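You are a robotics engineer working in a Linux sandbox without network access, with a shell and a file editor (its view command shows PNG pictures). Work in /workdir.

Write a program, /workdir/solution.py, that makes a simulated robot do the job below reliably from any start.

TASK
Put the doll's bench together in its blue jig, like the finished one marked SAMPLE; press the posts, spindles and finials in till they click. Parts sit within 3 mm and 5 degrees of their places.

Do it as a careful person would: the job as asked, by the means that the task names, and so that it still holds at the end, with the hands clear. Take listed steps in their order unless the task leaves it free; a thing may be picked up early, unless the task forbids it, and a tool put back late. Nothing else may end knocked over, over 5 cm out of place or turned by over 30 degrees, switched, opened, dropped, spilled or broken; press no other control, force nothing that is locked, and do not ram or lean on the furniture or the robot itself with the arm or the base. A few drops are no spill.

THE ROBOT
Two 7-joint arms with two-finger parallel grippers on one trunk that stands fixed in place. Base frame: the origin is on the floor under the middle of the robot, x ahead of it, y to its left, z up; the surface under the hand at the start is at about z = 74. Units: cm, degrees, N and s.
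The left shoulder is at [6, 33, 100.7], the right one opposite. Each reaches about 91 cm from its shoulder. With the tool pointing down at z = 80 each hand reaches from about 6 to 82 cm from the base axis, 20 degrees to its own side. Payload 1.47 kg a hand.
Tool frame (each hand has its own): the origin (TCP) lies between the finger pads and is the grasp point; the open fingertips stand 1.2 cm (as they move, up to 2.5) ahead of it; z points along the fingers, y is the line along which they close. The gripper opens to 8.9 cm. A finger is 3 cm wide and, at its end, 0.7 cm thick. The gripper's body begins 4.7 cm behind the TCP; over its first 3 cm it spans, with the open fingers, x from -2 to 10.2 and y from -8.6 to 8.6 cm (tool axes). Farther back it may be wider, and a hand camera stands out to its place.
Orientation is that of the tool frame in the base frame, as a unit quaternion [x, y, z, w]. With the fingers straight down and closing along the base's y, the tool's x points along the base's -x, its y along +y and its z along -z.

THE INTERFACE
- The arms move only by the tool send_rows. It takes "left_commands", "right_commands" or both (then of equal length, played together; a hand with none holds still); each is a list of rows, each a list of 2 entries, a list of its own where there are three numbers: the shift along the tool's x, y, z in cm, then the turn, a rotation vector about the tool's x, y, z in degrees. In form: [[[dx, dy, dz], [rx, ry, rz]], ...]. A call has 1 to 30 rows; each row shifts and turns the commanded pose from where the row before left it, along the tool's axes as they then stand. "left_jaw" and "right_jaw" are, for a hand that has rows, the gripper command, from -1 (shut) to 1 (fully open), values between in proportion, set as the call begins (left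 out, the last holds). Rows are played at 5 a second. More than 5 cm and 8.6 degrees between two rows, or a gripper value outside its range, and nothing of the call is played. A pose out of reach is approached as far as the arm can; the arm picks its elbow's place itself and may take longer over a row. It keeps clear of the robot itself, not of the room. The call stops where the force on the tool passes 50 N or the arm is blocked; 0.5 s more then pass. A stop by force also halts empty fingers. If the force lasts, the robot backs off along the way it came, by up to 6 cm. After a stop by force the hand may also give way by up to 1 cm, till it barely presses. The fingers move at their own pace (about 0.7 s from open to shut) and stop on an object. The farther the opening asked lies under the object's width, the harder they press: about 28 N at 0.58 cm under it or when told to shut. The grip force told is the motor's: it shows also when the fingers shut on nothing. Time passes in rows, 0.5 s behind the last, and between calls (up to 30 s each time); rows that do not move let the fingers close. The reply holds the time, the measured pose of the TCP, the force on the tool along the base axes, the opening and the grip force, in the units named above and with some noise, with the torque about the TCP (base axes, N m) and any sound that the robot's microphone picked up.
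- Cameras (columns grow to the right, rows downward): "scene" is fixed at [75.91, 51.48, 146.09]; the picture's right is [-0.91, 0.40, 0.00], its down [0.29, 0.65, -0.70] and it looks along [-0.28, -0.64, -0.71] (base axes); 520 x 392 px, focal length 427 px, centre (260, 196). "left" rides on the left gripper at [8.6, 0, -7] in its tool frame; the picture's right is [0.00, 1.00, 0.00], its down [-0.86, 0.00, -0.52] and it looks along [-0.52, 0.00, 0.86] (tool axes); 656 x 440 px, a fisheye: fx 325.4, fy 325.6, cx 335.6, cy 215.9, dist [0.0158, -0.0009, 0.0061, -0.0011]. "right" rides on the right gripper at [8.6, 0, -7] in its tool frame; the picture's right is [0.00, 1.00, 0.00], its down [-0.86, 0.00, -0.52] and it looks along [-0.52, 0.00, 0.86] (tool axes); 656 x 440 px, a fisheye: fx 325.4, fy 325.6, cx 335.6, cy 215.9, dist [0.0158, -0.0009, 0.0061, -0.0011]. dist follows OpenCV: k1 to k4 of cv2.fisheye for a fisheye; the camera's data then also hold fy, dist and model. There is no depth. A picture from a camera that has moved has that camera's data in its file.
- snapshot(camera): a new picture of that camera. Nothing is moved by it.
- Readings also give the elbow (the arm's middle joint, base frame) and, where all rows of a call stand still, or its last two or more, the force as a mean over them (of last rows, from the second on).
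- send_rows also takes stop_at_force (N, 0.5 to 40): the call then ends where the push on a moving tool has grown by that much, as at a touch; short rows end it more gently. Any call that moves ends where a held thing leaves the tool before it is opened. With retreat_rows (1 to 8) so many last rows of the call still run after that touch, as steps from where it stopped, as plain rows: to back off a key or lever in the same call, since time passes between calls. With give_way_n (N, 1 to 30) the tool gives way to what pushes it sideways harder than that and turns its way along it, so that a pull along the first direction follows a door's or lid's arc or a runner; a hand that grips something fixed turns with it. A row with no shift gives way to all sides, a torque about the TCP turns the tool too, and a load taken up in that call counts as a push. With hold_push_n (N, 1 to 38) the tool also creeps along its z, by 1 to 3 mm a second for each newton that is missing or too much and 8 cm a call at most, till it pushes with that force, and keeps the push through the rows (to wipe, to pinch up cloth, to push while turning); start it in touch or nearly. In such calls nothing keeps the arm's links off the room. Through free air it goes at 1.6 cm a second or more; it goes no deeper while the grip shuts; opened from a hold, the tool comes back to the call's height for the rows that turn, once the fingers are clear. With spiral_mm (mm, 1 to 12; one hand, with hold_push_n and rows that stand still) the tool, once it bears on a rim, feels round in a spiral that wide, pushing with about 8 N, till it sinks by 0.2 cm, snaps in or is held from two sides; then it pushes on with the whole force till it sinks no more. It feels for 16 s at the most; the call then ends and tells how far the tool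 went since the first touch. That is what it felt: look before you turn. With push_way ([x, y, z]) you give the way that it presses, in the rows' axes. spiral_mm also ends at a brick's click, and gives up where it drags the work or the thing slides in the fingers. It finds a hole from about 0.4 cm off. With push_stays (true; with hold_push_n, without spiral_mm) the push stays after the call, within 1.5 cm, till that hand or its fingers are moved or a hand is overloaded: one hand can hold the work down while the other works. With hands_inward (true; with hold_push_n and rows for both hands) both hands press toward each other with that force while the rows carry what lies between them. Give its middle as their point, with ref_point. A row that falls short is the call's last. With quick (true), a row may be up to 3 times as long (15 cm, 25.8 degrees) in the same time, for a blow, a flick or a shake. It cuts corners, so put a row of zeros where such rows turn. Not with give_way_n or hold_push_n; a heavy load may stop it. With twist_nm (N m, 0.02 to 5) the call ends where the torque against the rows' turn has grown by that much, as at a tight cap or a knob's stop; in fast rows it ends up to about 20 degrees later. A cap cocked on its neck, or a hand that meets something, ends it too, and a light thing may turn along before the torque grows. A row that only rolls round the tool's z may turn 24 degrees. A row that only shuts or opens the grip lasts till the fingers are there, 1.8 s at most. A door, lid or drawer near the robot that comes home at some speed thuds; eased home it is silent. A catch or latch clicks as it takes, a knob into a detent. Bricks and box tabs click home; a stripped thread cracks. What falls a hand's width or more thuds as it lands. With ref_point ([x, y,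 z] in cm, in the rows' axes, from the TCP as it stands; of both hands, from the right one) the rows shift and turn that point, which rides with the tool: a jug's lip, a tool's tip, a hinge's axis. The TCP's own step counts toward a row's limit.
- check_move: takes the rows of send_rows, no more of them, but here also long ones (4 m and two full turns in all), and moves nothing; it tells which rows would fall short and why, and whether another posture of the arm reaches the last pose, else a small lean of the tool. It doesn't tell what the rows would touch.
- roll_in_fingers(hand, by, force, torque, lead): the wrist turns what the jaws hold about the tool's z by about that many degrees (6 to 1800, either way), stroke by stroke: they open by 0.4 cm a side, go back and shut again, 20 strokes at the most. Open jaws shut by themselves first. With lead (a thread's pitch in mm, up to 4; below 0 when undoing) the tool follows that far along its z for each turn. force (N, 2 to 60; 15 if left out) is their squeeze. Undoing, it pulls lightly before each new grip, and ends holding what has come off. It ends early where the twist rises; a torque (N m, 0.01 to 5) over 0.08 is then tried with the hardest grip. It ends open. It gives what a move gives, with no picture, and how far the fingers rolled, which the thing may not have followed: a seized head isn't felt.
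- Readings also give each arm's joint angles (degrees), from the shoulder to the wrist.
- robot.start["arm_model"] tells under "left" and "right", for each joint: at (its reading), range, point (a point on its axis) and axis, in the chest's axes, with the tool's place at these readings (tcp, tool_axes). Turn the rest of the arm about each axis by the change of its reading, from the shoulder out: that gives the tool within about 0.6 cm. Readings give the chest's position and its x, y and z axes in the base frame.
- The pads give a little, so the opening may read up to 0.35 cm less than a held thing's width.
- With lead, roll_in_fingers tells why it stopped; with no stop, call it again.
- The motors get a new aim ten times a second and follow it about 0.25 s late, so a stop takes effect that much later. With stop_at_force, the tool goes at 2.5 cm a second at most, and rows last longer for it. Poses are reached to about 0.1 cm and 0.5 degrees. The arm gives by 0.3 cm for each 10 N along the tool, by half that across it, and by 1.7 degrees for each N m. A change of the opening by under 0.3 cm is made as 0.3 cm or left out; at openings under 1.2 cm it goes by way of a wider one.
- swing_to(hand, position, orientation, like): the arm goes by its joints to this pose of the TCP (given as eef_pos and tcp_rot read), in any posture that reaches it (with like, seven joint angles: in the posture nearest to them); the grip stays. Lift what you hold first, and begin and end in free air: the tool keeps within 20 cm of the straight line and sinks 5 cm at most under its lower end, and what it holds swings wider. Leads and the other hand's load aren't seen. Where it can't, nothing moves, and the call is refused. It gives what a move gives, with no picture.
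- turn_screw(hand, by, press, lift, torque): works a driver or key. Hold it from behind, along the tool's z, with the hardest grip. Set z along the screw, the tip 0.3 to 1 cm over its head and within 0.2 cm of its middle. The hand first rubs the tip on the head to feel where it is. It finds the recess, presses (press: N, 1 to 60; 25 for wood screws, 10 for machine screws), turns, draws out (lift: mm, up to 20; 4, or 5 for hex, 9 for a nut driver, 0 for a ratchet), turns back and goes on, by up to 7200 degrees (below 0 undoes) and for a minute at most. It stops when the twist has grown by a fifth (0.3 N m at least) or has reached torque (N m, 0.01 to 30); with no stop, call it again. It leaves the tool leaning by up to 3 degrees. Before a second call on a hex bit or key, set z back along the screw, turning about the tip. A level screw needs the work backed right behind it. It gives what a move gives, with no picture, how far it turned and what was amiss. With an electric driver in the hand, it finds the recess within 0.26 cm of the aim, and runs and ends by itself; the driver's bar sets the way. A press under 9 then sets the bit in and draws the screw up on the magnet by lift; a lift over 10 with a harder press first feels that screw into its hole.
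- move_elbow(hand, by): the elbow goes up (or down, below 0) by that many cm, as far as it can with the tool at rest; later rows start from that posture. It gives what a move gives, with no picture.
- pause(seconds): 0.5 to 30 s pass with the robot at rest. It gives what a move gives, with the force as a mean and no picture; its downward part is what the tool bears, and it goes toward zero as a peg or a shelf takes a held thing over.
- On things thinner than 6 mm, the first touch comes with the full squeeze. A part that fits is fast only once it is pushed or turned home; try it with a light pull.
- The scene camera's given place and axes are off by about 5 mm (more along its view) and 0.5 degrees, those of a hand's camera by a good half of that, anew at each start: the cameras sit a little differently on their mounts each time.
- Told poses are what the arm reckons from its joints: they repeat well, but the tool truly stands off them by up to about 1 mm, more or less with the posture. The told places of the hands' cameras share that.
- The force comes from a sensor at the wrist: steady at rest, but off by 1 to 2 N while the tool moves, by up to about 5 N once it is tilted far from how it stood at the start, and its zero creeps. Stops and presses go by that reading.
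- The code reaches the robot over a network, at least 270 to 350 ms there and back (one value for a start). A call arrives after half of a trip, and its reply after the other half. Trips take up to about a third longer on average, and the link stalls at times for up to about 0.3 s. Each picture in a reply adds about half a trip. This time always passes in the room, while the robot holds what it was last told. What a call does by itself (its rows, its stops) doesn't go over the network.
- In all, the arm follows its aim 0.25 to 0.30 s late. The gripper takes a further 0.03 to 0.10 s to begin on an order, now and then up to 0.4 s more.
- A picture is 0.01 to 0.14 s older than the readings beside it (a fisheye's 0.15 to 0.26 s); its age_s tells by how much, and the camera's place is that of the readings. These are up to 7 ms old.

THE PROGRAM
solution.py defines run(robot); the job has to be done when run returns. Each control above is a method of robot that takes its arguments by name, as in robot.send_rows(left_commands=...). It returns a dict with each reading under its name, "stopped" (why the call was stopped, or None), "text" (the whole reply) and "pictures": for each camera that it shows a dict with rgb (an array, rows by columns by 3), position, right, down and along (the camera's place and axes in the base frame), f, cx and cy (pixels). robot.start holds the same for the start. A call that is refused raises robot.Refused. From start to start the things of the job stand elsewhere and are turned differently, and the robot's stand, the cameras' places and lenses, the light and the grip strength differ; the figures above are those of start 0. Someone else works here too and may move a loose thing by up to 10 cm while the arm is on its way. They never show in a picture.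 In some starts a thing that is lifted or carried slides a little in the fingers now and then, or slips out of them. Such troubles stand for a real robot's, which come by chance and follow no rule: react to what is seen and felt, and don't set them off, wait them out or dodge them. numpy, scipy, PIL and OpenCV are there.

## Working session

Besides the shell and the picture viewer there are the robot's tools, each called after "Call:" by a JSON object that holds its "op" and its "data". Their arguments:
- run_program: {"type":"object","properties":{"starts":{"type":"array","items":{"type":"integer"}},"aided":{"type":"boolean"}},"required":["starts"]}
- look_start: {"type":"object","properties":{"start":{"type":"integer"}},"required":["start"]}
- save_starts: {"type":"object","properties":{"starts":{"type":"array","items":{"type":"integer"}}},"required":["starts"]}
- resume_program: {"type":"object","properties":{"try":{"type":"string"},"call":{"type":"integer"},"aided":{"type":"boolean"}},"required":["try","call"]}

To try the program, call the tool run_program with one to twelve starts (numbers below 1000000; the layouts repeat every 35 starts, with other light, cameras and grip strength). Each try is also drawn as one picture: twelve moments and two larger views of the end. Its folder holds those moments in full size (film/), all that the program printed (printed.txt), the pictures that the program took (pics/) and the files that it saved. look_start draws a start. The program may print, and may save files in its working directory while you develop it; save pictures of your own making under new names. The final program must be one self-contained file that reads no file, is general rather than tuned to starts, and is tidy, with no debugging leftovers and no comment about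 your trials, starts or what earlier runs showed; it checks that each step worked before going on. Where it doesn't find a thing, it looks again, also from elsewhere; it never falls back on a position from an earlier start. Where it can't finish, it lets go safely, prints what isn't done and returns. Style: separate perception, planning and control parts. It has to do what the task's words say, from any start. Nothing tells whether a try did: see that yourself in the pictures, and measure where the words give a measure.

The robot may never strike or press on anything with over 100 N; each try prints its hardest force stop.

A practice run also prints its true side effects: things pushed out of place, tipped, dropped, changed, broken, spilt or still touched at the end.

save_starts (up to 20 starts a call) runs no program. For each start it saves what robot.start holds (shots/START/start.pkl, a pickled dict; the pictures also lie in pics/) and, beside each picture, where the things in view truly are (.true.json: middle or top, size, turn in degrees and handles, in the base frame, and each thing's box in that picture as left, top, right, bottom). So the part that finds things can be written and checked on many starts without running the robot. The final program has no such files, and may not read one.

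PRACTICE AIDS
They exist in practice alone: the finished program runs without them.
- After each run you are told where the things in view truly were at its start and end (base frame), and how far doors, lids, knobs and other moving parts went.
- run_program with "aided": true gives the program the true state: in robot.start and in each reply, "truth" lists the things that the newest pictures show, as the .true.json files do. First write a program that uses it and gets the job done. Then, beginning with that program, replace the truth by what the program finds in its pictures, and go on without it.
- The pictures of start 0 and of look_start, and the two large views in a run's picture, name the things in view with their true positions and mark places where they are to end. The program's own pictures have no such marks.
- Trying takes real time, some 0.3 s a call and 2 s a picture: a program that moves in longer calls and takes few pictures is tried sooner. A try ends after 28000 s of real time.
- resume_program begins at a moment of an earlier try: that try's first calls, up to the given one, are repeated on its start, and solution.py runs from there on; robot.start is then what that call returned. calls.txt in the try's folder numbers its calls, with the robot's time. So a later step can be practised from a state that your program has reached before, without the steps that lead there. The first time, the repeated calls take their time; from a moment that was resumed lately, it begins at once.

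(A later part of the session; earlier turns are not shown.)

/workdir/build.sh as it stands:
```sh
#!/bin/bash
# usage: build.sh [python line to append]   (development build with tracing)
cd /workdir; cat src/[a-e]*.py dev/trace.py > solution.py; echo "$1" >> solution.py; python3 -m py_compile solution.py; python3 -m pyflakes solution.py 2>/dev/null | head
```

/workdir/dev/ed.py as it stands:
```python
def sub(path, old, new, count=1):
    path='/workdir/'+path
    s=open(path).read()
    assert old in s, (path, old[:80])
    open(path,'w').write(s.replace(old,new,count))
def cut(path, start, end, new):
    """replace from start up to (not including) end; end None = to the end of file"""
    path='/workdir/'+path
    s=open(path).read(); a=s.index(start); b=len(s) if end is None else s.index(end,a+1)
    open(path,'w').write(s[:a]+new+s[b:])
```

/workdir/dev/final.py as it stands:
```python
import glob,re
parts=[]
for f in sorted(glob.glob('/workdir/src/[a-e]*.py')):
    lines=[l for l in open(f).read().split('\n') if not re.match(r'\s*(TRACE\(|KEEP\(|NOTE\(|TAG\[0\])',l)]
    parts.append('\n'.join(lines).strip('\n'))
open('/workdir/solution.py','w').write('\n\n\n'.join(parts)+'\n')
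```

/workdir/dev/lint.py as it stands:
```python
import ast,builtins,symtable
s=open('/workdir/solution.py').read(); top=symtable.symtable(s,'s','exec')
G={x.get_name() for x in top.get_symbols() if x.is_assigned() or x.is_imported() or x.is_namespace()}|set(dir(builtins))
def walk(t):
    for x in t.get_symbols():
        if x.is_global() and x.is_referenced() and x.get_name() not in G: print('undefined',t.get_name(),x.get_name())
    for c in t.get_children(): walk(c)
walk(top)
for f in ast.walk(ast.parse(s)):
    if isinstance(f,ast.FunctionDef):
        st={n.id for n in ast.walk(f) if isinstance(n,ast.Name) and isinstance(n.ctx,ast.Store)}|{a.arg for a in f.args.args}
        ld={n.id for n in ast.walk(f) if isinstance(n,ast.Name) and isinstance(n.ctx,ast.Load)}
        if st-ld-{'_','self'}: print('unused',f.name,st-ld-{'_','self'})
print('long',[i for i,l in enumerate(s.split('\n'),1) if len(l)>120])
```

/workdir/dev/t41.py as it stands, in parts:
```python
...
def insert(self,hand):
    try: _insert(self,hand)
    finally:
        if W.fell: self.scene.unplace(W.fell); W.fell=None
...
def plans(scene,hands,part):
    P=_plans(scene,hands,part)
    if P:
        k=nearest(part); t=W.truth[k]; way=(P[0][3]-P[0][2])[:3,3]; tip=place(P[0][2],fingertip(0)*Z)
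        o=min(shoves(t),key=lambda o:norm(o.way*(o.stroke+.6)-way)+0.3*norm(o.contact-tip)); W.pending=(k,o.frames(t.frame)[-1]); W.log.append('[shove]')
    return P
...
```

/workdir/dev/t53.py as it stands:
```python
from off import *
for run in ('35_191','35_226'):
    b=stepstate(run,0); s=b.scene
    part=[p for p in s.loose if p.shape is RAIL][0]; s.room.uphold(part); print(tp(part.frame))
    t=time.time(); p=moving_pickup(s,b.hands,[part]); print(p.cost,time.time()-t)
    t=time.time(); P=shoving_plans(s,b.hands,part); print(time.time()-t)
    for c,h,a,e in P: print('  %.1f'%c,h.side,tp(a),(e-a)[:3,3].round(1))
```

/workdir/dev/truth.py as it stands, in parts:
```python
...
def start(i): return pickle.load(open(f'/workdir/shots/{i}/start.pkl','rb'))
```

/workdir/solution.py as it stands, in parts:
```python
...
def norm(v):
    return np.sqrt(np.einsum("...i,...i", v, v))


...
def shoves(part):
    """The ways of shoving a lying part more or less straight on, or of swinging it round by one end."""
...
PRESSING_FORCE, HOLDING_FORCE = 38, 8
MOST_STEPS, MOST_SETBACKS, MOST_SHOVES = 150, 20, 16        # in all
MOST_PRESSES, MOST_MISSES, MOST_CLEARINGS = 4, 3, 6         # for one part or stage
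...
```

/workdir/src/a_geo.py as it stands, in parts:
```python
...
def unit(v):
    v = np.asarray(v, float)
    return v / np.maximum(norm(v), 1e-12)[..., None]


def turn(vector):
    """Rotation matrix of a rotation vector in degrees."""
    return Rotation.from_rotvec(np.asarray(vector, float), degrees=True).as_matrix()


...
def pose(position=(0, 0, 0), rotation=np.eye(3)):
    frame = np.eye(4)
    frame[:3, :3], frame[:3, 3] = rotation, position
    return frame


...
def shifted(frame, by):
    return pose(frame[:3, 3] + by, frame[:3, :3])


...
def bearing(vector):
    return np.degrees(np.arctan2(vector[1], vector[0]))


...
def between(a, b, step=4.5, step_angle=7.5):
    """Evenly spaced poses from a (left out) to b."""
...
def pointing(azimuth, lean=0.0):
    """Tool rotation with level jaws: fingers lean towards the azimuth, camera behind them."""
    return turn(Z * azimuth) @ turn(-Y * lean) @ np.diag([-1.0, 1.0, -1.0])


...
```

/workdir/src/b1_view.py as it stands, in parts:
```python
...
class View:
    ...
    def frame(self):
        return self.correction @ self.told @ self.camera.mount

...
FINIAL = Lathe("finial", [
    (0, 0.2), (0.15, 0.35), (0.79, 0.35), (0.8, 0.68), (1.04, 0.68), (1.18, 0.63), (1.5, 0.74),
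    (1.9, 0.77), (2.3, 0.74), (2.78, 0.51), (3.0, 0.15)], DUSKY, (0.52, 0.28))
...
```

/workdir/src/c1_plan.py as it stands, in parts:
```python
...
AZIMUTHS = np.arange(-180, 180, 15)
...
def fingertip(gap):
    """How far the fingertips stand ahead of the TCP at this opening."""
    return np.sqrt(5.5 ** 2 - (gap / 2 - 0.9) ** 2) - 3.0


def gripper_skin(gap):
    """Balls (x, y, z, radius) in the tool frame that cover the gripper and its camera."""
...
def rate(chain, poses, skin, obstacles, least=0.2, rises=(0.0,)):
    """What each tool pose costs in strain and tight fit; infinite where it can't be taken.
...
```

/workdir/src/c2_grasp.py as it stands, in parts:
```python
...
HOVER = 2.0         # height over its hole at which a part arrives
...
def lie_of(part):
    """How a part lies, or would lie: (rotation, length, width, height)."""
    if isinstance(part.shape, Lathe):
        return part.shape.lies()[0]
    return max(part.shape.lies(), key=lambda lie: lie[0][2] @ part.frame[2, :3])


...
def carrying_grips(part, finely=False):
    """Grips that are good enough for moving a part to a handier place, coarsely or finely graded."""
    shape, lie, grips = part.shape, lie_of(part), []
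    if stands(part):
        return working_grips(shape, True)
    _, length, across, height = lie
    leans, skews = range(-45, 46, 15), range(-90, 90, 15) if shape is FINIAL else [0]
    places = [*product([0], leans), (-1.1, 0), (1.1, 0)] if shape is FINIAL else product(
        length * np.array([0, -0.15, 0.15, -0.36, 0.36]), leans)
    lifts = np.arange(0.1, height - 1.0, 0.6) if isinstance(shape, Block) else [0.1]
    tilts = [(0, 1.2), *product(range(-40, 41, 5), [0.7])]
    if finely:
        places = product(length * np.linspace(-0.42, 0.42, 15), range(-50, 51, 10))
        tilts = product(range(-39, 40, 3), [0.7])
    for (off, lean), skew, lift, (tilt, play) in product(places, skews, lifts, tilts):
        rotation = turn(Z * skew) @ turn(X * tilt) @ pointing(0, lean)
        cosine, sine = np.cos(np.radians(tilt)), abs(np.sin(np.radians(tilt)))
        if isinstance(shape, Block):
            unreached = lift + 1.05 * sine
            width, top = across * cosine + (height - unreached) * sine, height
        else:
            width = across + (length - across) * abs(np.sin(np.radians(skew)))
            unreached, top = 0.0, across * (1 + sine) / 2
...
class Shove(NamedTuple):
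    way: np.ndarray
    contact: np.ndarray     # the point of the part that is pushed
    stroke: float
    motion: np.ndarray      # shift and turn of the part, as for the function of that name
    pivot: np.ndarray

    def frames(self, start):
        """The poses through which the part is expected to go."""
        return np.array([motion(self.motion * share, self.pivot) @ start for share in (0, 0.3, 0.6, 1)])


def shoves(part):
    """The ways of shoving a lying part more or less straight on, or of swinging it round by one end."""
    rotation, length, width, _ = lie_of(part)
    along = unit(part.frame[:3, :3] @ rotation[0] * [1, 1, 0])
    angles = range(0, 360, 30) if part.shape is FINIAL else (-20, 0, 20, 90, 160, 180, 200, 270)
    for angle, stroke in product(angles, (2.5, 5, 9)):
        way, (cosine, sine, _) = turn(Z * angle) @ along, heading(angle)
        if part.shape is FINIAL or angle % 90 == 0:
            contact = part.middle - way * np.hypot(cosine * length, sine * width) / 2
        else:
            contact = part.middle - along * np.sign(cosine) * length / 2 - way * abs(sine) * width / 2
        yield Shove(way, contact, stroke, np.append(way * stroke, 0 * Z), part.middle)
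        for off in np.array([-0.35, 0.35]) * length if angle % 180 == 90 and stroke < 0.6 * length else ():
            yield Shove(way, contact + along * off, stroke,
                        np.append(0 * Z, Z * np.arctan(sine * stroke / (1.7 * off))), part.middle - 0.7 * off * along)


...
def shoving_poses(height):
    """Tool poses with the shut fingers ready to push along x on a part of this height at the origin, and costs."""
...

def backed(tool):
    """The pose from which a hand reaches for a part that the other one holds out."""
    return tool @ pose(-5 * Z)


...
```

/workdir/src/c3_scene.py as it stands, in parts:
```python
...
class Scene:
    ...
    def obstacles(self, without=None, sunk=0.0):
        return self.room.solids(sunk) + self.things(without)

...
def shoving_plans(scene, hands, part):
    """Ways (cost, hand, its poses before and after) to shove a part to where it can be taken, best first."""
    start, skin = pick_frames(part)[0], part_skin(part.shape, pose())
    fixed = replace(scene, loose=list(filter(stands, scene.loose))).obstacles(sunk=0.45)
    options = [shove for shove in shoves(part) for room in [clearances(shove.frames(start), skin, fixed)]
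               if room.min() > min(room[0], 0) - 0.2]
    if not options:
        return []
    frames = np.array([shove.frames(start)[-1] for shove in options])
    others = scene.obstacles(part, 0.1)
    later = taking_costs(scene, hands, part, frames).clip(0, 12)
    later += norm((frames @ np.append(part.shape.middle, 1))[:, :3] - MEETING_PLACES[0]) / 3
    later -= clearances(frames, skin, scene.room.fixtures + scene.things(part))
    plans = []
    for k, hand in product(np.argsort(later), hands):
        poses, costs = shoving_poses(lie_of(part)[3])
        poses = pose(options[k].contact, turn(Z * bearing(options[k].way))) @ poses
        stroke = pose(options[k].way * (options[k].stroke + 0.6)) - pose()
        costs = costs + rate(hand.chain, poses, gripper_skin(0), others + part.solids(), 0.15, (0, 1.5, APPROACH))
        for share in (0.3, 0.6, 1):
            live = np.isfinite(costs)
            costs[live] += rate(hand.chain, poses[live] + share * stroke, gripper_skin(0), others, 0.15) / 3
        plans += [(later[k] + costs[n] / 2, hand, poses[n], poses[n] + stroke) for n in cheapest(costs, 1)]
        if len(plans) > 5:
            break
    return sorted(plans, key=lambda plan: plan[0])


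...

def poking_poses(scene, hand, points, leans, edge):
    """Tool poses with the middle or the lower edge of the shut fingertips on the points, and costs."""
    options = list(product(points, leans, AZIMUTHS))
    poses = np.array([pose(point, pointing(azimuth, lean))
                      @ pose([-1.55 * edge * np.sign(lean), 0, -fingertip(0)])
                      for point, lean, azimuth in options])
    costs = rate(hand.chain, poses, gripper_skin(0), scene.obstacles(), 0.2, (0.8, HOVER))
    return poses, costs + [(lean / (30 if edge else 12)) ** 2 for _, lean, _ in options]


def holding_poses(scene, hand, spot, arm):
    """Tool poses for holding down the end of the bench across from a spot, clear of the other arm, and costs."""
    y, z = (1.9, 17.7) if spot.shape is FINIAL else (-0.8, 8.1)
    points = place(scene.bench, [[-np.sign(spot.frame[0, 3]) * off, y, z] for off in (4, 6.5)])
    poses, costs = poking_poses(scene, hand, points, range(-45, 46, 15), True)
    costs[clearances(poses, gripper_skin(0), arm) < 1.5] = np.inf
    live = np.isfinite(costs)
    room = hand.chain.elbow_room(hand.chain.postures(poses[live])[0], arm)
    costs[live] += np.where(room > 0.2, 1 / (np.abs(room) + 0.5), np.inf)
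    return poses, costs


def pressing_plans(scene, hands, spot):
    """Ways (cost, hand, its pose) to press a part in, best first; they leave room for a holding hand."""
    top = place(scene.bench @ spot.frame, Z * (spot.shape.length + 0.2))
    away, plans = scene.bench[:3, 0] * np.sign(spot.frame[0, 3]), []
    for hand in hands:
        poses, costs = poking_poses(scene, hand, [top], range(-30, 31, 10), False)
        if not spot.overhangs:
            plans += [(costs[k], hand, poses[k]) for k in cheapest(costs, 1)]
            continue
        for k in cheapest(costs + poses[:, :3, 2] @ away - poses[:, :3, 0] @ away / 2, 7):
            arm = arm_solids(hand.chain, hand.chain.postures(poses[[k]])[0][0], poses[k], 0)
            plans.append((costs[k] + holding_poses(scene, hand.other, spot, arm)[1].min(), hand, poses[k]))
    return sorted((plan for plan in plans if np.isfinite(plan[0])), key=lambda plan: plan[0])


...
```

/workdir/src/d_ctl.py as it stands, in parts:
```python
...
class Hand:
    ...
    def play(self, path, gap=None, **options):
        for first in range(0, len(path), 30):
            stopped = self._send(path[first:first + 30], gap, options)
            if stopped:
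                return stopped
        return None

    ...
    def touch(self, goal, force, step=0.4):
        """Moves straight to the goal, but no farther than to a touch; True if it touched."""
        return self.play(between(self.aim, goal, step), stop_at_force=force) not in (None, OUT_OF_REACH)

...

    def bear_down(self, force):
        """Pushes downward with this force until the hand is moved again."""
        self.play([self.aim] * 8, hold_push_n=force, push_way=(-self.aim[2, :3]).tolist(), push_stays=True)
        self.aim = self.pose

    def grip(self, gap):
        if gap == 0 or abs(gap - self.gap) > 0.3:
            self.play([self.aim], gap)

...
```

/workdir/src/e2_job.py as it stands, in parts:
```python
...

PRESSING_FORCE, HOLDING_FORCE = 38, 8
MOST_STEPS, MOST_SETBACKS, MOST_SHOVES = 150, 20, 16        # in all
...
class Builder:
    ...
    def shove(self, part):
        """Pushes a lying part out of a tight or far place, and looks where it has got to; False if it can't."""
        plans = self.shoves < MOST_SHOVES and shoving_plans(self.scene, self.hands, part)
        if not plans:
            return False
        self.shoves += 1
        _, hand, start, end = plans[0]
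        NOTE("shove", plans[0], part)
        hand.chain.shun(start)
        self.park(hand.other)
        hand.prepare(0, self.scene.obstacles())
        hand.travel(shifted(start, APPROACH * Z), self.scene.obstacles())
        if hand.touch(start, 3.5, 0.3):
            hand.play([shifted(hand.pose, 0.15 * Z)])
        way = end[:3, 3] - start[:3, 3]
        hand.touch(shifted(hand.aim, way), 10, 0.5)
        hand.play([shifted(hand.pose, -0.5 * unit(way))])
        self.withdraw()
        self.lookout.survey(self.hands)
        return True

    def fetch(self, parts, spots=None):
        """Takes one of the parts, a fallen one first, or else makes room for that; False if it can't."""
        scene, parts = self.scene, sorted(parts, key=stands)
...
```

Call:
{"op": "run_program", "data": {"starts": [191], "aided": true}}

```text
start 191: the program ran to its end; ended at 83 s after 30 calls; force stops 0; side effects: none; picture: runs/039_start191/film.png
truly, at the start (base frame, cm): blue leg jig middle [62.5, 2.0, 76.7], turned -90.0 degrees; doll bench leg middle [55.0, 34.2, 79.4], turned -90.0 degrees; doll bench leg middle [55.0, 29.8, 79.4], turned -90.0 degrees; doll bench leg middle [55.0, 25.4, 79.4], turned -90.0 degrees; doll bench leg middle [55.0, 21.0, 79.4], turned -90.0 degrees; doll bench seat middle [46.9, 24.9, 75.7], turned 89.0 degrees; crest rail middle [84.1, -7.6, 74.8], turned 80.0 degrees; pale back spindle middle [68.0, -15.5, 79.6], turned -90.0 degrees; pale back spindle middle [68.0, -19.9, 79.6], turned -90.0 degrees; pale back spindle middle [68.0, -24.3, 79.6], turned -90.0 degrees; pale back spindle middle [68.0, -28.7, 79.6], turned -90.0 degrees; pale back spindle middle [68.0, -33.1, 79.6], turned -90.0 degrees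; thick back post middle [68.0, 31.0, 79.6], turned -90.0 degrees; thick back post middle [68.0, 25.0, 79.6], turned -90.0 degrees; acorn finial middle [63.0, -34.5, 75.7], turned -22.0 degrees; acorn finial middle [44.7, -6.0, 74.7], turned -112.0 degrees
truly, at the end (base frame, cm): blue leg jig middle [62.5, 2.0, 76.7], turned -90.0 degrees; doll bench leg middle [55.0, 34.2, 79.4], turned -90.0 degrees; doll bench leg middle [55.0, 29.8, 79.4], turned -90.0 degrees; doll bench leg middle [55.0, 25.4, 79.4], turned -90.0 degrees; doll bench leg middle [55.0, 21.0, 79.4], turned -90.0 degrees; doll bench seat middle [46.9, 24.9, 75.7], turned 89.0 degrees; crest rail middle [82.8, -24.8, 74.8], turned 85.0 degrees; pale back spindle middle [68.0, -15.5, 79.6], turned -90.0 degrees; pale back spindle middle [68.0, -19.9, 79.6], turned -90.0 degrees; pale back spindle middle [68.0, -24.3, 79.6], turned -90.0 degrees; pale back spindle middle [68.0, -28.7, 79.6], turned -90.0 degrees; pale back spindle middle [68.0, -33.1, 79.6], turned -90.0 degrees; thick back post middle [68.0, 31.0, 79.6], turned -90.0 degrees; thick back post middle [68.0, 25.0, 79.6], turned -90.0 degrees; acorn finial middle [63.0, -34.5, 75.7], turned -22.0 degrees; acorn finial middle [44.7, -6.0, 74.7], turned -112.0 degrees
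t12 #0 ([84.1, -7.6, 74.8], 80.0, 90)
t12 #0 (-30, np.int64(-165)) 1.5728135377506334
t36 #0 ([86.0, -16.5, 74.8], 79.0, 90)
t36 #0 (-30, np.int64(-180)) 1.5776244828424986
t61 #0 ([86.4, -25.2, 74.8], 77.0, 90)
t61 #0 (-30, np.int64(-180)) 2.0059913227408614
t82 #0 ([82.8, -24.8, 74.8], 85.0, 90)
```

```bash
cd /workdir/dev && grep -n "      r" ../runs/039_start191/detail.txt | cut -c1-190 | sed -n 1,12p; python3 - <<'E'
from ed import *
sub('src/c2_grasp.py','''    if finely:
        places = product(length * np.linspace(-0.42, 0.42, 15), range(-50, 51, 10))
        tilts = product(range(-39, 40, 3), [0.7])
''','')
sub('src/c2_grasp.py','''    leans, skews = range(-45, 46, 15), range(-90, 90, 15) if shape is FINIAL else [0]
    places = [*product([0], leans), (-1.1, 0), (1.1, 0)] if shape is FINIAL else product(
        length * np.array([0, -0.15, 0.15, -0.36, 0.36]), leans)
''','''    leans = range(-50, 51, 10) if finely else range(-45, 46, 15)
    offs = length * (np.linspace(-0.42, 0.42, 15) if finely else np.array([0, -0.15, 0.15, -0.36, 0.36]))
    places = [*product([0], leans), (-1.1, 0), (1.1, 0)] if shape is FINIAL else product(offs, leans)
    skews = range(-90, 90, 15) if shape is FINIAL else [0]
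''')
sub('src/c2_grasp.py','''    pivot: np.ndarray

''','''    pivot: np.ndarray
    drags: bool = False     # whether the fingers bear on its top instead

''')
sub('src/c2_grasp.py','''    """The ways of shoving a lying part more or less straight on, or of swinging it round by one end."""
    rotation, length, width, _ = lie_of(part)
    along = unit(part.frame[:3, :3] @ rotation[0] * [1, 1, 0])
''','''    """The ways of shoving a lying part straight on, of swinging it round by one end, or of dragging a flat one."""
    rotation, length, width, height = lie_of(part)
    axis, _, up = rotation @ part.frame[:3, :3].T
    along = unit(axis * [1, 1, 0])
''')
sub('src/c2_grasp.py','''        yield Shove(way, contact, stroke, np.append(way * stroke, 0 * Z), part.middle)
''','''        straight = Shove(way, contact, stroke, np.append(way * stroke, 0 * Z), part.middle)
        yield straight
        if width > height:
            yield straight._replace(contact=part.middle + 0.4 * length * cosine * axis + (height / 2 + 0.3) * up,
                                    drags=True)
''')
sub('src/c2_grasp.py','''def backed(tool):''','''def tip_poses(edge):
    """Tool poses with the middle or the lower edge of the shut fingertips on the origin, and costs."""
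    options = list(product(range(-45, 46, 15) if edge else range(-30, 31, 10), AZIMUTHS))
    poses = [pose(rotation=pointing(azimuth, lean)) @ pose([-1.55 * edge * np.sign(lean), 0, -fingertip(0)])
             for lean, azimuth in options]
    return np.array(poses), np.array([(lean / (30 if edge else 12)) ** 2 for lean, _ in options])


def backed(tool):''')
cut('src/c3_scene.py','def poking_poses(','def holding_poses(','''def poking_poses(scene, hand, points, edge):
    """Tool poses with the middle or the lower edge of the shut fingertips on one of the points, and costs."""
    poses, costs = tip_poses(edge)
    poses = np.concatenate([pose(point) @ poses for point in points])
    strains = rate(hand.chain, poses, gripper_skin(0), scene.obstacles(), 0.2, (0.8, HOVER))
    return poses, strains + np.tile(costs, len(points))


''')
sub('src/c3_scene.py','points, range(-45, 46, 15), True)','points, True)')
sub('src/c3_scene.py','[top], range(-30, 31, 10), False)','[top], False)')
sub('src/c3_scene.py','''    """Ways (cost, hand, its poses before and after) to shove a part to where it can be taken, best first."""''','''    """Ways (cost, hand, its poses before and after, shove) to get a part to where it can be taken, best first."""''')
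sub('src/c3_scene.py','''        poses, costs = shoving_poses(lie_of(part)[3])
        poses = pose(options[k].contact, turn(Z * bearing(options[k].way))) @ poses
        stroke = pose(options[k].way * (options[k].stroke + 0.6)) - pose()
''','''        shove = options[k]
        poses, costs = tip_poses(True) if shove.drags else shoving_poses(lie_of(part)[3])
        poses = pose(shove.contact, turn(Z * bearing(shove.way))) @ poses
        stroke = pose(shove.way * (shove.stroke + 0.6 * (not shove.drags))) - pose()
''')
sub('src/c3_scene.py','hand, poses[n], poses[n] + stroke) for n','hand, poses[n], poses[n] + stroke, shove) for n')
sub('src/e2_job.py','''        """Pushes a lying part out of a tight or far place, and looks where it has got to; False if it can't."""''','''        """Slides a lying part out of a tight or far place, and looks where it has got to; False if it can't."""''')
sub('src/e2_job.py','_, hand, start, end = plans[0]','_, hand, start, end, shove = plans[0]')
sub('src/e2_job.py','''        if hand.touch(start, 3.5, 0.3):
            hand.play([shifted(hand.pose, 0.15 * Z)])
        way = end[:3, 3] - start[:3, 3]
        hand.touch(shifted(hand.aim, way), 10, 0.5)
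        hand.play([shifted(hand.pose, -0.5 * unit(way))])
''','''        way = end[:3, 3] - start[:3, 3]
        if not shove.drags:
            if hand.touch(start, 3.5, 0.3):
                hand.play([shifted(hand.pose, 0.15 * Z)])
            hand.touch(shifted(hand.aim, way), 10, 0.5)
            hand.play([shifted(hand.pose, -0.5 * shove.way)])
        elif hand.touch(shifted(start, -0.9 * Z), 3, 0.2):
            hand.bear_down(DRAGGING_FORCE, way)
''')
sub('src/e2_job.py','PRESSING_FORCE, HOLDING_FORCE = 38, 8','PRESSING_FORCE, HOLDING_FORCE, DRAGGING_FORCE = 38, 8, 5')
cut('src/d_ctl.py','    def bear_down(','    def grip(','''    def bear_down(self, force, way=(0, 0, 0)):
        """Pushes downward with this force, while it goes along the way and until it is moved again."""
        self.play([self.aim] * 7 + between(self.aim, shifted(self.aim, way), 0.5),
                  hold_push_n=force, push_way=(-self.aim[2, :3]).tolist(), push_stays=True)
        self.aim = self.pose

''')
E
grep -n "shove" trace.py | cut -c1-250; sed -i 's/for c,h,a,e in P: print(.  %.1f.%c,/for c,h,a,e,o in P: print("  %.1f"%c,o.drags,/' t53.py; OMP_NUM_THREADS=1 python3 t53.py
```

```text
1:      r t6.9 n30 p[ 56.08 -54.94 100.81] e[0.08 0.05 0.11] a[-0.3 -0.1 -0.2] F[0.  0.  0.1] g8.88   
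5:      r t14.4 n1 p[ 56.07 -54.96 100.83] e[-0.01 -0.02  0.02] a[ 0.  -0.1 -0.1] F[ 0.  -0.2  0.2] g0.00 [-1.0]  
6:      r t18.2 n14 p[ 82.45 -16.25  81.59] e[-0.21  0.18  0.11] a[0.3 0.1 0.1] F[0.  0.3 0.3] g0.00   
7:      r t22.8 n19 p[ 82.6  -16.37  78.45] e[-0.06  0.06  0.57] a[ 0.  -0.2  0.1] F[0.3 0.  0.6] g0.00 [3] row 18 (right hand): F; row's line, as far along as the tool got 
8:      r t27.9 n21 p[ 84.29 -25.29  78.46] e[ 0.1  -0.03 -0.  ] a[ 0.1 -0.4  0.1] F[-1.8 -0.3  5.3] g0.00 [5]  
9:      r t29.6 n4 p[ 84.24 -25.28  80.93] e[-0.05  0.01 -0.53] a[-0.1  0.2 -0. ] F[-0.1 -0.1  0.1] g0.00   
10:      r t31.1 n3 p[ 84.24 -25.28  80.92] e[-0.05  0.01 -0.54] a[-0.1  0.2 -0. ] F[-0.1  0.1  0.1] g0.00   
11:      r t32.6 n3 p[ 84.28 -25.25  81.46] e[-0.01  0.04  0.  ] a[-0.1  0.2 -0. ] F[0.4 0.1 0.4] g0.00   
12:      r t36.1 n13 p[ 56.02 -55.11 100.64] e[ 0.02 -0.12 -0.06] a[ 0.2 -0.3  0.3] F[0.1 0.1 0.5] g0.00   
15:      r t37.7 n1 p[ 56.02 -55.11 100.63] e[ 0.    0.   -0.01] a[0. 0. 0.] F[0.2 0.1 0.3] g0.00 [-1.0]  
16:      r t42.0 n13 p[ 84.45 -25.51  81.28] e[ 0.04 -0.18 -0.2 ] a[-0.1  0.2 -0.3] F[0.  0.2 0.2] g0.00   
17:      r t46.7 n18 p[ 84.38 -25.38  78.45] e[-0.03 -0.05  0.57] a[-0.1  0.2 -0.1] F[0.1 0.2 0.8] g0.00 [3] row 18 (right hand): F; row's line, as far along as the tool got 
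46:    elif what=='shove': c,h,s,e=a[0]; D('SHOVE',a[1].shape.name,a[1].middle.round(1),h.side,'cost %.1f lean %d'%(c,lean(s)),s[:3,3].round(1),(e-s)[:3,3].round(1))
[84.2 -7.5 74.8] z[-0.99  0.17  0.  ] x[0.17 0.99 0.  ]
inf 0.2438642978668213
1.4368772506713867
  20.0 True right [ 82.9 -15.9  78.8] z[ 0.49  0.09 -0.87] x[0.85 0.15 0.5 ] [ 0.9 -4.9  0. ]
  20.3 True right [ 82.9 -15.9  78.8] z[ 0.49  0.09 -0.87] x[0.85 0.15 0.5 ] [ 1.6 -8.9  0. ]
  26.9 True right [ 82.9 -15.9  78.8] z[ 0.49  0.09 -0.87] x[0.85 0.15 0.5 ] [ 0.4 -2.5  0. ]
  28.2 False right [ 82.  -20.7  77.2] z[ 0.52  0.17 -0.84] x[ 0.85 -0.15  0.5 ] [0.5 3.1 0. ]
  29.1 True left [85.1  1.6 78.7] z[ 0.64 -0.3  -0.71] x[ 0.64 -0.3   0.71] [0.4 2.5 0. ]
  29.2 False left [84.9  6.5 76.8] z[ 0.66 -0.14 -0.74] x[ 0.01 -0.98  0.2 ] [ 0.6 -3.1  0. ]
[84.2 -7.6 74.8] z[-0.98  0.17 -0.  ] x[ 0.17  0.98 -0.  ]
inf 0.2458648681640625
1.2422065734863281
  20.2 True right [ 82.9 -15.9  78.7] z[ 0.49  0.09 -0.87] x[0.85 0.15 0.5 ] [ 0.9 -4.9  0. ]
  20.5 True right [ 82.9 -15.9  78.7] z[ 0.49  0.09 -0.87] x[0.85 0.15 0.5 ] [ 1.6 -8.9  0. ]
  27.1 True right [ 82.9 -15.9  78.7] z[ 0.49  0.09 -0.87] x[0.85 0.15 0.5 ] [ 0.4 -2.5  0. ]
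  28.5 False right [ 81.9 -20.7  77.1] z[ 0.52  0.17 -0.84] x[ 0.85 -0.15  0.5 ] [0.5 3.1 0. ]
  29.5 False left [85.   6.5 76.8] z[ 0.66 -0.15 -0.74] x[ 0.   -0.98  0.2 ] [ 0.5 -3.1  0. ]
  29.7 True left [85.3  1.7 78.7] z[ 0.54 -0.45 -0.71] x[ 0.54 -0.45  0.71] [0.4 2.5 0. ]
```

```bash
cd /workdir && sed -i "s/c,h,s,e=a\[0\]; D('SHOVE',/c,h,s,e,o=a[0]; D('SHOVE','drag'*o.drags,/" dev/trace.py && python3 - <<'E'
import sys; sys.path.insert(0,'dev')
from ed import *
sub('dev/t41.py',"o=min(shoves(t),key=lambda o:norm(o.way*(o.stroke+.6)-way)+0.3*norm(o.contact-tip))","o=P[0][4]")
E
./build.sh && sed -i 's/^MOST_STEPS, MOST_SETBACKS, MOST_SHOVES = 150, 20, 16/MOST_STEPS, MOST_SETBACKS, MOST_SHOVES = 7, 4, 16/' solution.py && grep -n "^MOST_STEPS" solution.py
```

```text
2276:MOST_STEPS, MOST_SETBACKS, MOST_SHOVES = 7, 4, 16        # in all
```

Call:
{"op": "run_program", "data": {"starts": [191,121,51,86], "aided": true}}

```text
start 191: the program ran to its end; ended at 398 s after 158 calls; force stops 0; side effects: none; picture: runs/040_start191/film.png
truly, at the start (base frame, cm): blue leg jig middle [62.5, 2.0, 76.7], turned -90.0 degrees; doll bench leg middle [55.0, 34.2, 79.4], turned -90.0 degrees; doll bench leg middle [55.0, 29.8, 79.4], turned -90.0 degrees; doll bench leg middle [55.0, 25.4, 79.4], turned -90.0 degrees; doll bench leg middle [55.0, 21.0, 79.4], turned -90.0 degrees; doll bench seat middle [46.9, 24.9, 75.7], turned 89.0 degrees; crest rail middle [84.1, -7.6, 74.8], turned 80.0 degrees; pale back spindle middle [68.0, -15.5, 79.6], turned -90.0 degrees; pale back spindle middle [68.0, -19.9, 79.6], turned -90.0 degrees; pale back spindle middle [68.0, -24.3, 79.6], turned -90.0 degrees; pale back spindle middle [68.0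, -28.7, 79.6], turned -90.0 degrees; pale back spindle middle [68.0, -33.1, 79.6], turned -90.0 degrees; thick back post middle [68.0, 31.0, 79.6], turned -90.0 degrees; thick back post middle [68.0, 25.0, 79.6], turned -90.0 degrees; acorn finial middle [63.0, -34.5, 75.7], turned -22.0 degrees; acorn finial middle [44.7, -6.0, 74.7], turned -112.0 degrees
truly, at the end (base frame, cm): blue leg jig middle [62.5, 2.0, 76.7], turned -90.0 degrees; doll bench leg middle [55.0, 34.2, 79.4], turned -90.0 degrees; doll bench leg middle [55.0, 29.8, 79.4], turned -90.0 degrees; doll bench leg middle [55.0, 25.4, 79.4], turned -90.0 degrees; doll bench leg middle [64.3, -6.0, 79.8], turned 165.0 degrees; doll bench seat middle [46.9, 24.9, 75.7], turned 89.0 degrees; crest rail middle [37.9, -6.0, 75.3], turned 90.0 degrees; pale back spindle middle [68.0, -15.5, 79.6], turned -90.0 degrees; pale back spindle middle [68.0, -19.9, 79.6], turned -90.0 degrees; pale back spindle middle [68.0, -24.3, 79.6], turned -90.0 degrees; pale back spindle middle [68.0, -28.7, 79.6], turned -90.0 degrees; pale back spindle middle [68.0, -33.1, 79.6], turned -90.0 degrees; thick back post middle [68.0, 31.0, 79.6], turned -90.0 degrees; thick back post middle [68.0, 25.0, 79.6], turned -90.0 degrees; acorn finial middle [63.0, -34.5, 75.7], turned -22.0 degrees; acorn finial middle [44.7, -6.0, 74.7], turned -112.0 degrees
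t397 #53 Not done: leg not in place, leg not in place, leg not in place, seat not in place, post not in place, post not in place, spindle not in place, spindle not in place, spindle not in place, spindle not in place, spindle not in place, crest rail not in place, finial not in place, finial not in place
t397 #53 real 324 cpu 35 MB 267

start 121: the program ran to its end; ended at 388 s after 160 calls; force stops 0; side effects: none; picture: runs/040_start121/film.png
truly, at the start (base frame, cm): blue leg jig middle [62.5, 2.0, 76.7], turned -90.0 degrees; doll bench leg middle [55.0, 34.2, 79.4], turned -90.0 degrees; doll bench leg middle [55.0, 29.8, 79.4], turned -90.0 degrees; doll bench leg middle [55.0, 25.4, 79.4], turned -90.0 degrees; doll bench leg middle [55.0, 21.0, 79.4], turned -90.0 degrees; doll bench seat middle [46.9, 24.9, 75.7], turned 89.0 degrees; crest rail middle [84.1, -7.6, 74.8], turned 80.0 degrees; pale back spindle middle [68.0, -15.5, 79.6], turned -90.0 degrees; pale back spindle middle [68.0, -19.9, 79.6], turned -90.0 degrees; pale back spindle middle [68.0, -24.3, 79.6], turned -90.0 degrees; pale back spindle middle [68.0, -28.7, 79.6], turned -90.0 degrees; pale back spindle middle [68.0, -33.1, 79.6], turned -90.0 degrees; thick back post middle [68.0, 31.0, 79.6], turned -90.0 degrees; thick back post middle [68.0, 25.0, 79.6], turned -90.0 degrees; acorn finial middle [63.0, -34.5, 75.7], turned -22.0 degrees; acorn finial middle [44.7, -6.0, 74.7], turned -112.0 degrees
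truly, at the end (base frame, cm): blue leg jig middle [62.5, 2.0, 76.7], turned -90.0 degrees; doll bench leg middle [64.3, -6.0, 79.9], turned 120.0 degrees; doll bench leg middle [55.0, 29.8, 79.4], turned -90.0 degrees; doll bench leg middle [55.0, 25.4, 79.4], turned -90.0 degrees; doll bench leg middle [55.0, 21.0, 79.4], turned -90.0 degrees; doll bench seat middle [46.9, 24.9, 75.7], turned 89.0 degrees; crest rail middle [38.0, -5.9, 75.3], turned 90.0 degrees; pale back spindle middle [68.0, -15.5, 79.6], turned -90.0 degrees; pale back spindle middle [68.0, -19.9, 79.6], turned -90.0 degrees; pale back spindle middle [68.0, -24.3, 79.6], turned -90.0 degrees; pale back spindle middle [68.0, -28.7, 79.6], turned -90.0 degrees; pale back spindle middle [68.0, -33.1, 79.6], turned -90.0 degrees; thick back post middle [68.0, 31.0, 79.6], turned -90.0 degrees; thick back post middle [68.0, 25.0, 79.6], turned -90.0 degrees; acorn finial middle [63.0, -34.5, 75.7], turned -22.0 degrees; acorn finial middle [44.7, -6.0, 74.7], turned -112.0 degrees
t388 #53 Not done: leg not in place, leg not in place, leg not in place, seat not in place, post not in place, post not in place, spindle not in place, spindle not in place, spindle not in place, spindle not in place, spindle not in place, crest rail not in place, finial not in place, finial not in place
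t388 #53 real 310 cpu 25 MB 237

start 51: the program ran to its end; ended at 437 s after 184 calls; force stops 0; side effects: none; picture: runs/040_start51/film.png
truly, at the start (base frame, cm): blue leg jig middle [62.5, 2.0, 76.7], turned -90.0 degrees; doll bench leg middle [55.0, 34.2, 79.4], turned -90.0 degrees; doll bench leg middle [55.0, 29.8, 79.4], turned -90.0 degrees; doll bench leg middle [55.0, 25.4, 79.4], turned -90.0 degrees; doll bench leg middle [55.0, 21.0, 79.4], turned -90.0 degrees; doll bench seat middle [46.9, 24.9, 75.7], turned 89.0 degrees; crest rail middle [84.1, -7.6, 74.8], turned 80.0 degrees; pale back spindle middle [68.0, -15.5, 79.6], turned -90.0 degrees; pale back spindle middle [68.0, -19.9, 79.6], turned -90.0 degrees; pale back spindle middle [68.0, -24.3, 79.6], turned -90.0 degrees; pale back spindle middle [68.0, -28.7, 79.6], turned -90.0 degrees; pale back spindle middle [68.0, -33.1, 79.6], turned -90.0 degrees; thick back post middle [68.0, 31.0, 79.6], turned -90.0 degrees; thick back post middle [68.0, 25.0, 79.6], turned -90.0 degrees; acorn finial middle [63.0, -34.5, 75.7], turned -22.0 degrees; acorn finial middle [44.7, -6.0, 74.7], turned -112.0 degrees
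truly, at the end (base frame, cm): blue leg jig middle [62.5, 2.0, 76.7], turned -90.0 degrees; doll bench leg middle [55.0, 34.2, 79.4], turned -90.0 degrees; doll bench leg middle [55.0, 29.8, 79.4], turned -90.0 degrees; doll bench leg middle [55.0, 25.4, 79.4], turned -90.0 degrees; doll bench leg middle [55.0, 21.0, 79.4], turned -90.0 degrees; doll bench seat middle [46.9, 24.9, 75.7], turned 89.0 degrees; crest rail middle [37.9, 0.0, 75.3], turned 90.0 degrees; pale back spindle middle [68.0, -15.5, 79.6], turned -90.0 degrees; pale back spindle middle [68.0, -19.9, 79.6], turned -90.0 degrees; pale back spindle middle [68.0, -24.3, 79.6], turned -90.0 degrees; pale back spindle middle [68.0, -28.7, 79.6], turned -90.0 degrees; pale back spindle middle [68.0, -33.1, 79.6], turned -90.0 degrees; thick back post middle [68.0, 31.0, 79.6], turned -90.0 degrees; thick back post middle [68.0, 25.0, 79.6], turned -90.0 degrees; acorn finial middle [63.0, -34.5, 75.7], turned -22.0 degrees; acorn finial middle [44.7, -6.0, 74.7], turned -112.0 degrees
t437 #66 Not done: leg not in place, leg not in place, leg not in place, leg not in place, seat not in place, post not in place, post not in place, spindle not in place, spindle not in place, spindle not in place, spindle not in place, spindle not in place, crest rail not in place, finial not in place, finial not in place
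t437 #66 real 344 cpu 38 MB 271

start 86: the program ran to its end; ended at 403 s after 157 calls; force stops 0; side effects: none; picture: runs/040_start86/film.png
truly, at the start (base frame, cm): blue leg jig middle [62.5, 2.0, 76.7], turned -90.0 degrees; doll bench leg middle [55.0, 34.2, 79.4], turned -90.0 degrees; doll bench leg middle [55.0, 29.8, 79.4], turned -90.0 degrees; doll bench leg middle [55.0, 25.4, 79.4], turned -90.0 degrees; doll bench leg middle [55.0, 21.0, 79.4], turned -90.0 degrees; doll bench seat middle [46.9, 24.9, 75.7], turned 89.0 degrees; crest rail middle [84.1, -7.6, 74.8], turned 80.0 degrees; pale back spindle middle [68.0, -15.5, 79.6], turned -90.0 degrees; pale back spindle middle [68.0, -19.9, 79.6], turned -90.0 degrees; pale back spindle middle [68.0, -24.3, 79.6], turned -90.0 degrees; pale back spindle middle [68.0, -28.7, 79.6], turned -90.0 degrees; pale back spindle middle [68.0, -33.1, 79.6], turned -90.0 degrees; thick back post middle [68.0, 31.0, 79.6], turned -90.0 degrees; thick back post middle [68.0, 25.0, 79.6], turned -90.0 degrees; acorn finial middle [63.0, -34.5, 75.7], turned -22.0 degrees; acorn finial middle [44.7, -6.0, 74.7], turned -112.0 degrees
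truly, at the end (base frame, cm): blue leg jig middle [62.5, 2.0, 76.7], turned -90.0 degrees; doll bench leg middle [55.0, 34.2, 79.4], turned -90.0 degrees; doll bench leg middle [64.3, -6.0, 79.9], turned 120.0 degrees; doll bench leg middle [55.0, 25.4, 79.4], turned -90.0 degrees; doll bench leg middle [55.0, 21.0, 79.4], turned -90.0 degrees; doll bench seat middle [46.9, 24.9, 75.7], turned 89.0 degrees; crest rail middle [38.1, -6.0, 75.3], turned 90.0 degrees; pale back spindle middle [68.0, -15.5, 79.6], turned -90.0 degrees; pale back spindle middle [68.0, -19.9, 79.6], turned -90.0 degrees; pale back spindle middle [68.0, -24.3, 79.6], turned -90.0 degrees; pale back spindle middle [68.0, -28.7, 79.6], turned -90.0 degrees; pale back spindle middle [68.0, -33.1, 79.6], turned -90.0 degrees; thick back post middle [68.0, 31.0, 79.6], turned -90.0 degrees; thick back post middle [68.0, 25.0, 79.6], turned -90.0 degrees; acorn finial middle [63.0, -34.5, 75.7], turned -22.0 degrees; acorn finial middle [44.7, -6.0, 74.7], turned -112.0 degrees
t403 #53 Not done: leg not in place, leg not in place, leg not in place, seat not in place, post not in place, post not in place, spindle not in place, spindle not in place, spindle not in place, spindle not in place, spindle not in place, crest rail not in place, finial not in place, finial not in place
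t403 #53 real 360 cpu 72 MB 271
```

```bash
cd /workdir && cp -r src bak/src_34 && for s in 191 121 51 86; do echo == $s; grep -E '^(SHOVE|PICK.*crest|>>>> Set|PUT|HAND)|refit follow' runs/040_start$s/detail.txt | cut -c1-170; grep -B2 -m1 "g2\.[5-9].*\[-1.0\]" runs/040_start$s/detail.txt | cut -c1-150; done; cd dev; (OMP_NUM_THREADS=1 python3 t41.py 0 18 > /tmp/t41a.txt 2>&1 &) ; OMP_NUM_THREADS=1 python3 t41.py 18 35 > /tmp/t41b.txt 2>&1; sleep 60; cat /tmp/t41a.txt /tmp/t41b.txt | cut -c1-200
```

```text
== 191
SHOVE drag crest rail [84.1 -7.6 74.8] right cost 20.0 lean 30 [ 82.8 -15.9  78.8] [ 0.9 -4.9  0. ]
PICK t255 ('crest rail', 'right', array([ 85.3, -12.5,  74.7]), 'cost 9.5 lean 33', None)
PICK t280 ('crest rail', 'right', array([ 85.2, -12.5,  74.8]), 'cost 9.5 lean 33', None)
HANDOVER 0.2 [ 50.   0. 104.] yaw 180.0 tilt 30.0
  refit follow moved [ 0.16  0.04 -0.03] turn 0.6 sup 0.92 n77
PUT [38.   -6.   75.28] yaw 90.0 tilt 0.0 2.3
      r t288.5 n2 p[ 83.84 -15.9   80.47] e[-0.    0.03 -0.07] a[-0.1  0.1 -0.1] F[ 0.2  0.3 -0.1] g3.51   
      r t291.4 n10 p[ 83.9  -15.89  77.6 ] e[0.06 0.04 0.06] a[-0.   0.1  0.1] F[0.1 0.2 0.1] g3.51 [3.5]  
      r t292.7 n1 p[ 83.97 -15.89  77.89] e[0.13 0.04 0.35] a[ 0.  -0.1  0. ] F[0.5 0.6 2.6] g2.67 [-1.0]  
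== 121
SHOVE drag crest rail [84.2 -7.6 74.8] right cost 20.1 lean 30 [ 82.8 -15.9  78.8] [ 0.9 -4.9  0. ]
PICK t245 ('crest rail', 'right', array([ 85.3, -12.5,  74.8]), 'cost 9.4 lean 33', None)
PICK t266 ('crest rail', 'right', array([ 85.3, -12.6,  74.8]), 'cost 9.4 lean 33', None)
HANDOVER 0.3 [ 50.   0. 104.] yaw 180.0 tilt 30.0
  refit follow moved [ 0.08 -0.04  0.04] turn 0.9 sup 0.97 n77
PUT [38.  -6.  75.3] yaw 90.0 tilt 0.0 2.3
      r t274.5 n2 p[ 83.98 -15.96  80.52] e[ 0.05  0.04 -0.05] a[-0.1  0.2 -0.3] F[-0.7  0.3  0. ] g3.44   
      r t277.3 n10 p[ 83.86 -16.04  77.65] e[-0.07 -0.04  0.08] a[0.  0.  0.2] F[-0.5  0.3  0.3] g3.44 [3.5]  
      r t278.6 n1 p[ 83.93 -16.01  77.88] e[ 0.   -0.01  0.31] a[ 0.1 -0.   0.2] F[-0.6  0.7  2.9] g2.64 [-1.0]  
== 51
SHOVE drag crest rail [84.  -7.6 74.8] right cost 20.0 lean 30 [ 82.7 -15.9  78.7] [ 0.9 -4.9  0. ]
PICK t250 ('crest rail', 'right', array([ 85.1, -12.5,  74.8]), 'cost 9.8 lean 33', None)
SHOVE drag crest rail [ 87.4 -18.9  74.8] right cost 19.9 lean 30 [ 86.  -27.3  78.8] [-2.5 -4.3  0. ]
PICK t358 ('crest rail', 'right', array([ 85.1, -23.2,  74.8]), 'cost 11.1 lean 33', None)
PICK t378 ('crest rail', 'right', array([ 85.1, -23.2,  74.7]), 'cost 11.2 lean 33', None)
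HANDOVER 1.1 [ 50.   0. 104.] yaw 120.0 tilt 60.0
  refit follow moved [0.01 0.09 0.03] turn 1.5 sup 0.54 n59
PUT [38.    0.   75.24] yaw 90.0 tilt 0.0 2.3
      r t385.9 n2 p[ 84.35 -23.25  80.46] e[-0.06  0.05 -0.03] a[-0.1 -0.   0.1] F[ 0.9 -1.7  0.3] g3.48   
      r t388.7 n10 p[ 84.44 -23.42  77.5 ] e[ 0.03 -0.12  0.01] a[-0.1 -0.1 -0.1] F[ 1.  -1.6  0.2] g3.48 [3.5]  
      r t390.0 n1 p[ 84.49 -23.35  77.83] e[ 0.08 -0.05  0.34] a[ 0.  -0.3 -0.1] F[ 0.8 -1.7  3. ] g2.64 [-1.0]  
== 86
SHOVE drag crest rail [84.1 -7.6 74.8] right cost 20.1 lean 30 [ 82.8 -15.9  78.7] [ 0.9 -4.9  0. ]
PICK t263 ('crest rail', 'right', array([ 85.1, -12.5,  74.8]), 'cost 9.8 lean 33', None)
PICK t284 ('crest rail', 'right', array([ 85.1, -12.4,  74.9]), 'cost 9.8 lean 33', None)
HANDOVER 0.3 [ 50.   0. 104.] yaw 180.0 tilt 30.0
  refit follow moved [-0.13 -0.09  0.03] turn 0.7 sup 0.99 n77
PUT [38.   -6.   75.34] yaw 90.0 tilt 0.0 2.3
      r t292.4 n2 p[ 83.93 -15.22  80.62] e[0.01 0.08 0.03] a[-0.1  0.2  0.1] F[0.5 1.5 0.4] g3.49   
      r t295.5 n11 p[ 83.9  -15.26  77.53] e[-0.02  0.04 -0.06] a[ 0.5  0.2 -0.5] F[-0.2  1.3  0.3] g3.49 [3.5]  
      r t296.7 n1 p[ 83.94 -15.25  77.79] e[0.02 0.05 0.2 ] a[ 0.4  0.1 -0.5] F[-0.3  1.4  3.1] g2.65 [-1.0]  
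Still running in the background as job /tmp/bash_jobs.1000/d8a4636c0655 (pid 4386).
```

```bash
cat /tmp/t41a.txt /tmp/t41b.txt | cut -c1-200 | awk '{printf "%s | ", $0} END{print ""}'; cd /workdir; grep -A12 "^PICK t250" runs/040_start51/detail.txt | cut -c1-160
```

```text
0 0 OK  steps 48 t43  | 1 1 OK  steps 48 t41  | 2 2 OK  steps 46 t47  | 3 3 OK  steps 50 t49  | 4 4 OK  steps 48 t41  | 5 5 OK  steps 46 t38  | 6 6 OK  steps 50 t62  | 7 7 OK  steps 46 t30  | 8 8 OK  steps 50 t57  | 9 9 OK  steps 50 t51  | 10 10 OK  steps 46 t30  | 11 11 OK  steps 48 t45  | 12 12 OK  steps 50 t41  | 13 13 OK  steps 50 t52  | 14 14 OK  steps 46 t34  | 15 15 OK  steps 48 t51  | 16 16 OK  steps 49 t55 [shove] | 17 17 OK  steps 46 t32  | 18 18 OK  steps 46 t28  | 19 19 OK  steps 48 t49  | 20 20 OK  steps 46 t33  | 21 21 OK  steps 50 t52  | 22 22 OK  steps 52 t45  | 23 23 OK  steps 50 t43  | 24 24 OK  steps 50 t51  | 25 25 OK  steps 46 t47  | 26 26 OK  steps 48 t51  | 27 27 OK  steps 48 t50  | 28 28 OK  steps 48 t46  | 29 29 OK  steps 46 t46  | 30 30 OK  steps 46 t46  | 31 31 OK  steps 50 t51  | 32 32 OK  steps 46 t45  | 33 33 OK  steps 46 t39  | 34 34 OK  steps 46 t40  | 
PICK t250 ('crest rail', 'right', array([ 85.1, -12.5,  74.8]), 'cost 9.8 lean 33', None)
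      r t258.1 n19 p[ 79.88 -17.56  82.15] e[-0.18  0.04 -0.11] a[-0.3  0.4  0.5] F[ 1.2 -2.   0.3] g8.87   
      picture 41 study right
      r t264.3 n24 p[ 77.81 -10.51  87.65] e[-0.01  0.04 -0.01] a[ 0.3 -0.4 -0.1] F[ 1.4 -1.6  0.2] g8.87   
      picture 42 study right
      r t271.9 n30 p[78.99 -8.9  82.3 ] e[0.07 0.01 0.04] a[-0.   0.4 -0.2] F[ 1.9 -2.   0.1] g8.87   
      picture 43 study right
  refit study moved [ 2.33 -6.37 -0.06] turn 180.0 sup 0.80 n617
PICK t272 Pickup(cost=inf, hand=None, part=None, grip=None, tool=None, spot=None)
STEP 2 t271.9
      r t275.9 n3 p[ 81.18 -15.29  82.21] e[-0.07 -0.    0.01] a[ 0.2 -0.3  0.1] F[ 2.  -1.8  0.1] g8.87   
      picture 44 study right
      r t282.0 n24 p[ 80.93 -22.68  87.66] e[ 0.02 -0.    0.05] a[-0.   0.3  0.1] F[ 1.1 -1.6  0.3] g8.87   
```

```bash
cd /workdir && python3 dev/final.py && python3 dev/lint.py; cp solution.py bak/final_2.py; ./build.sh; grep -n "^MOST_STEPS" solution.py; df -h . | tail -1
```

```text
long []
2276:MOST_STEPS, MOST_SETBACKS, MOST_SHOVES = 150, 20, 16        # in all
/dev/vda        252G  6.0G   76G   8% /
```

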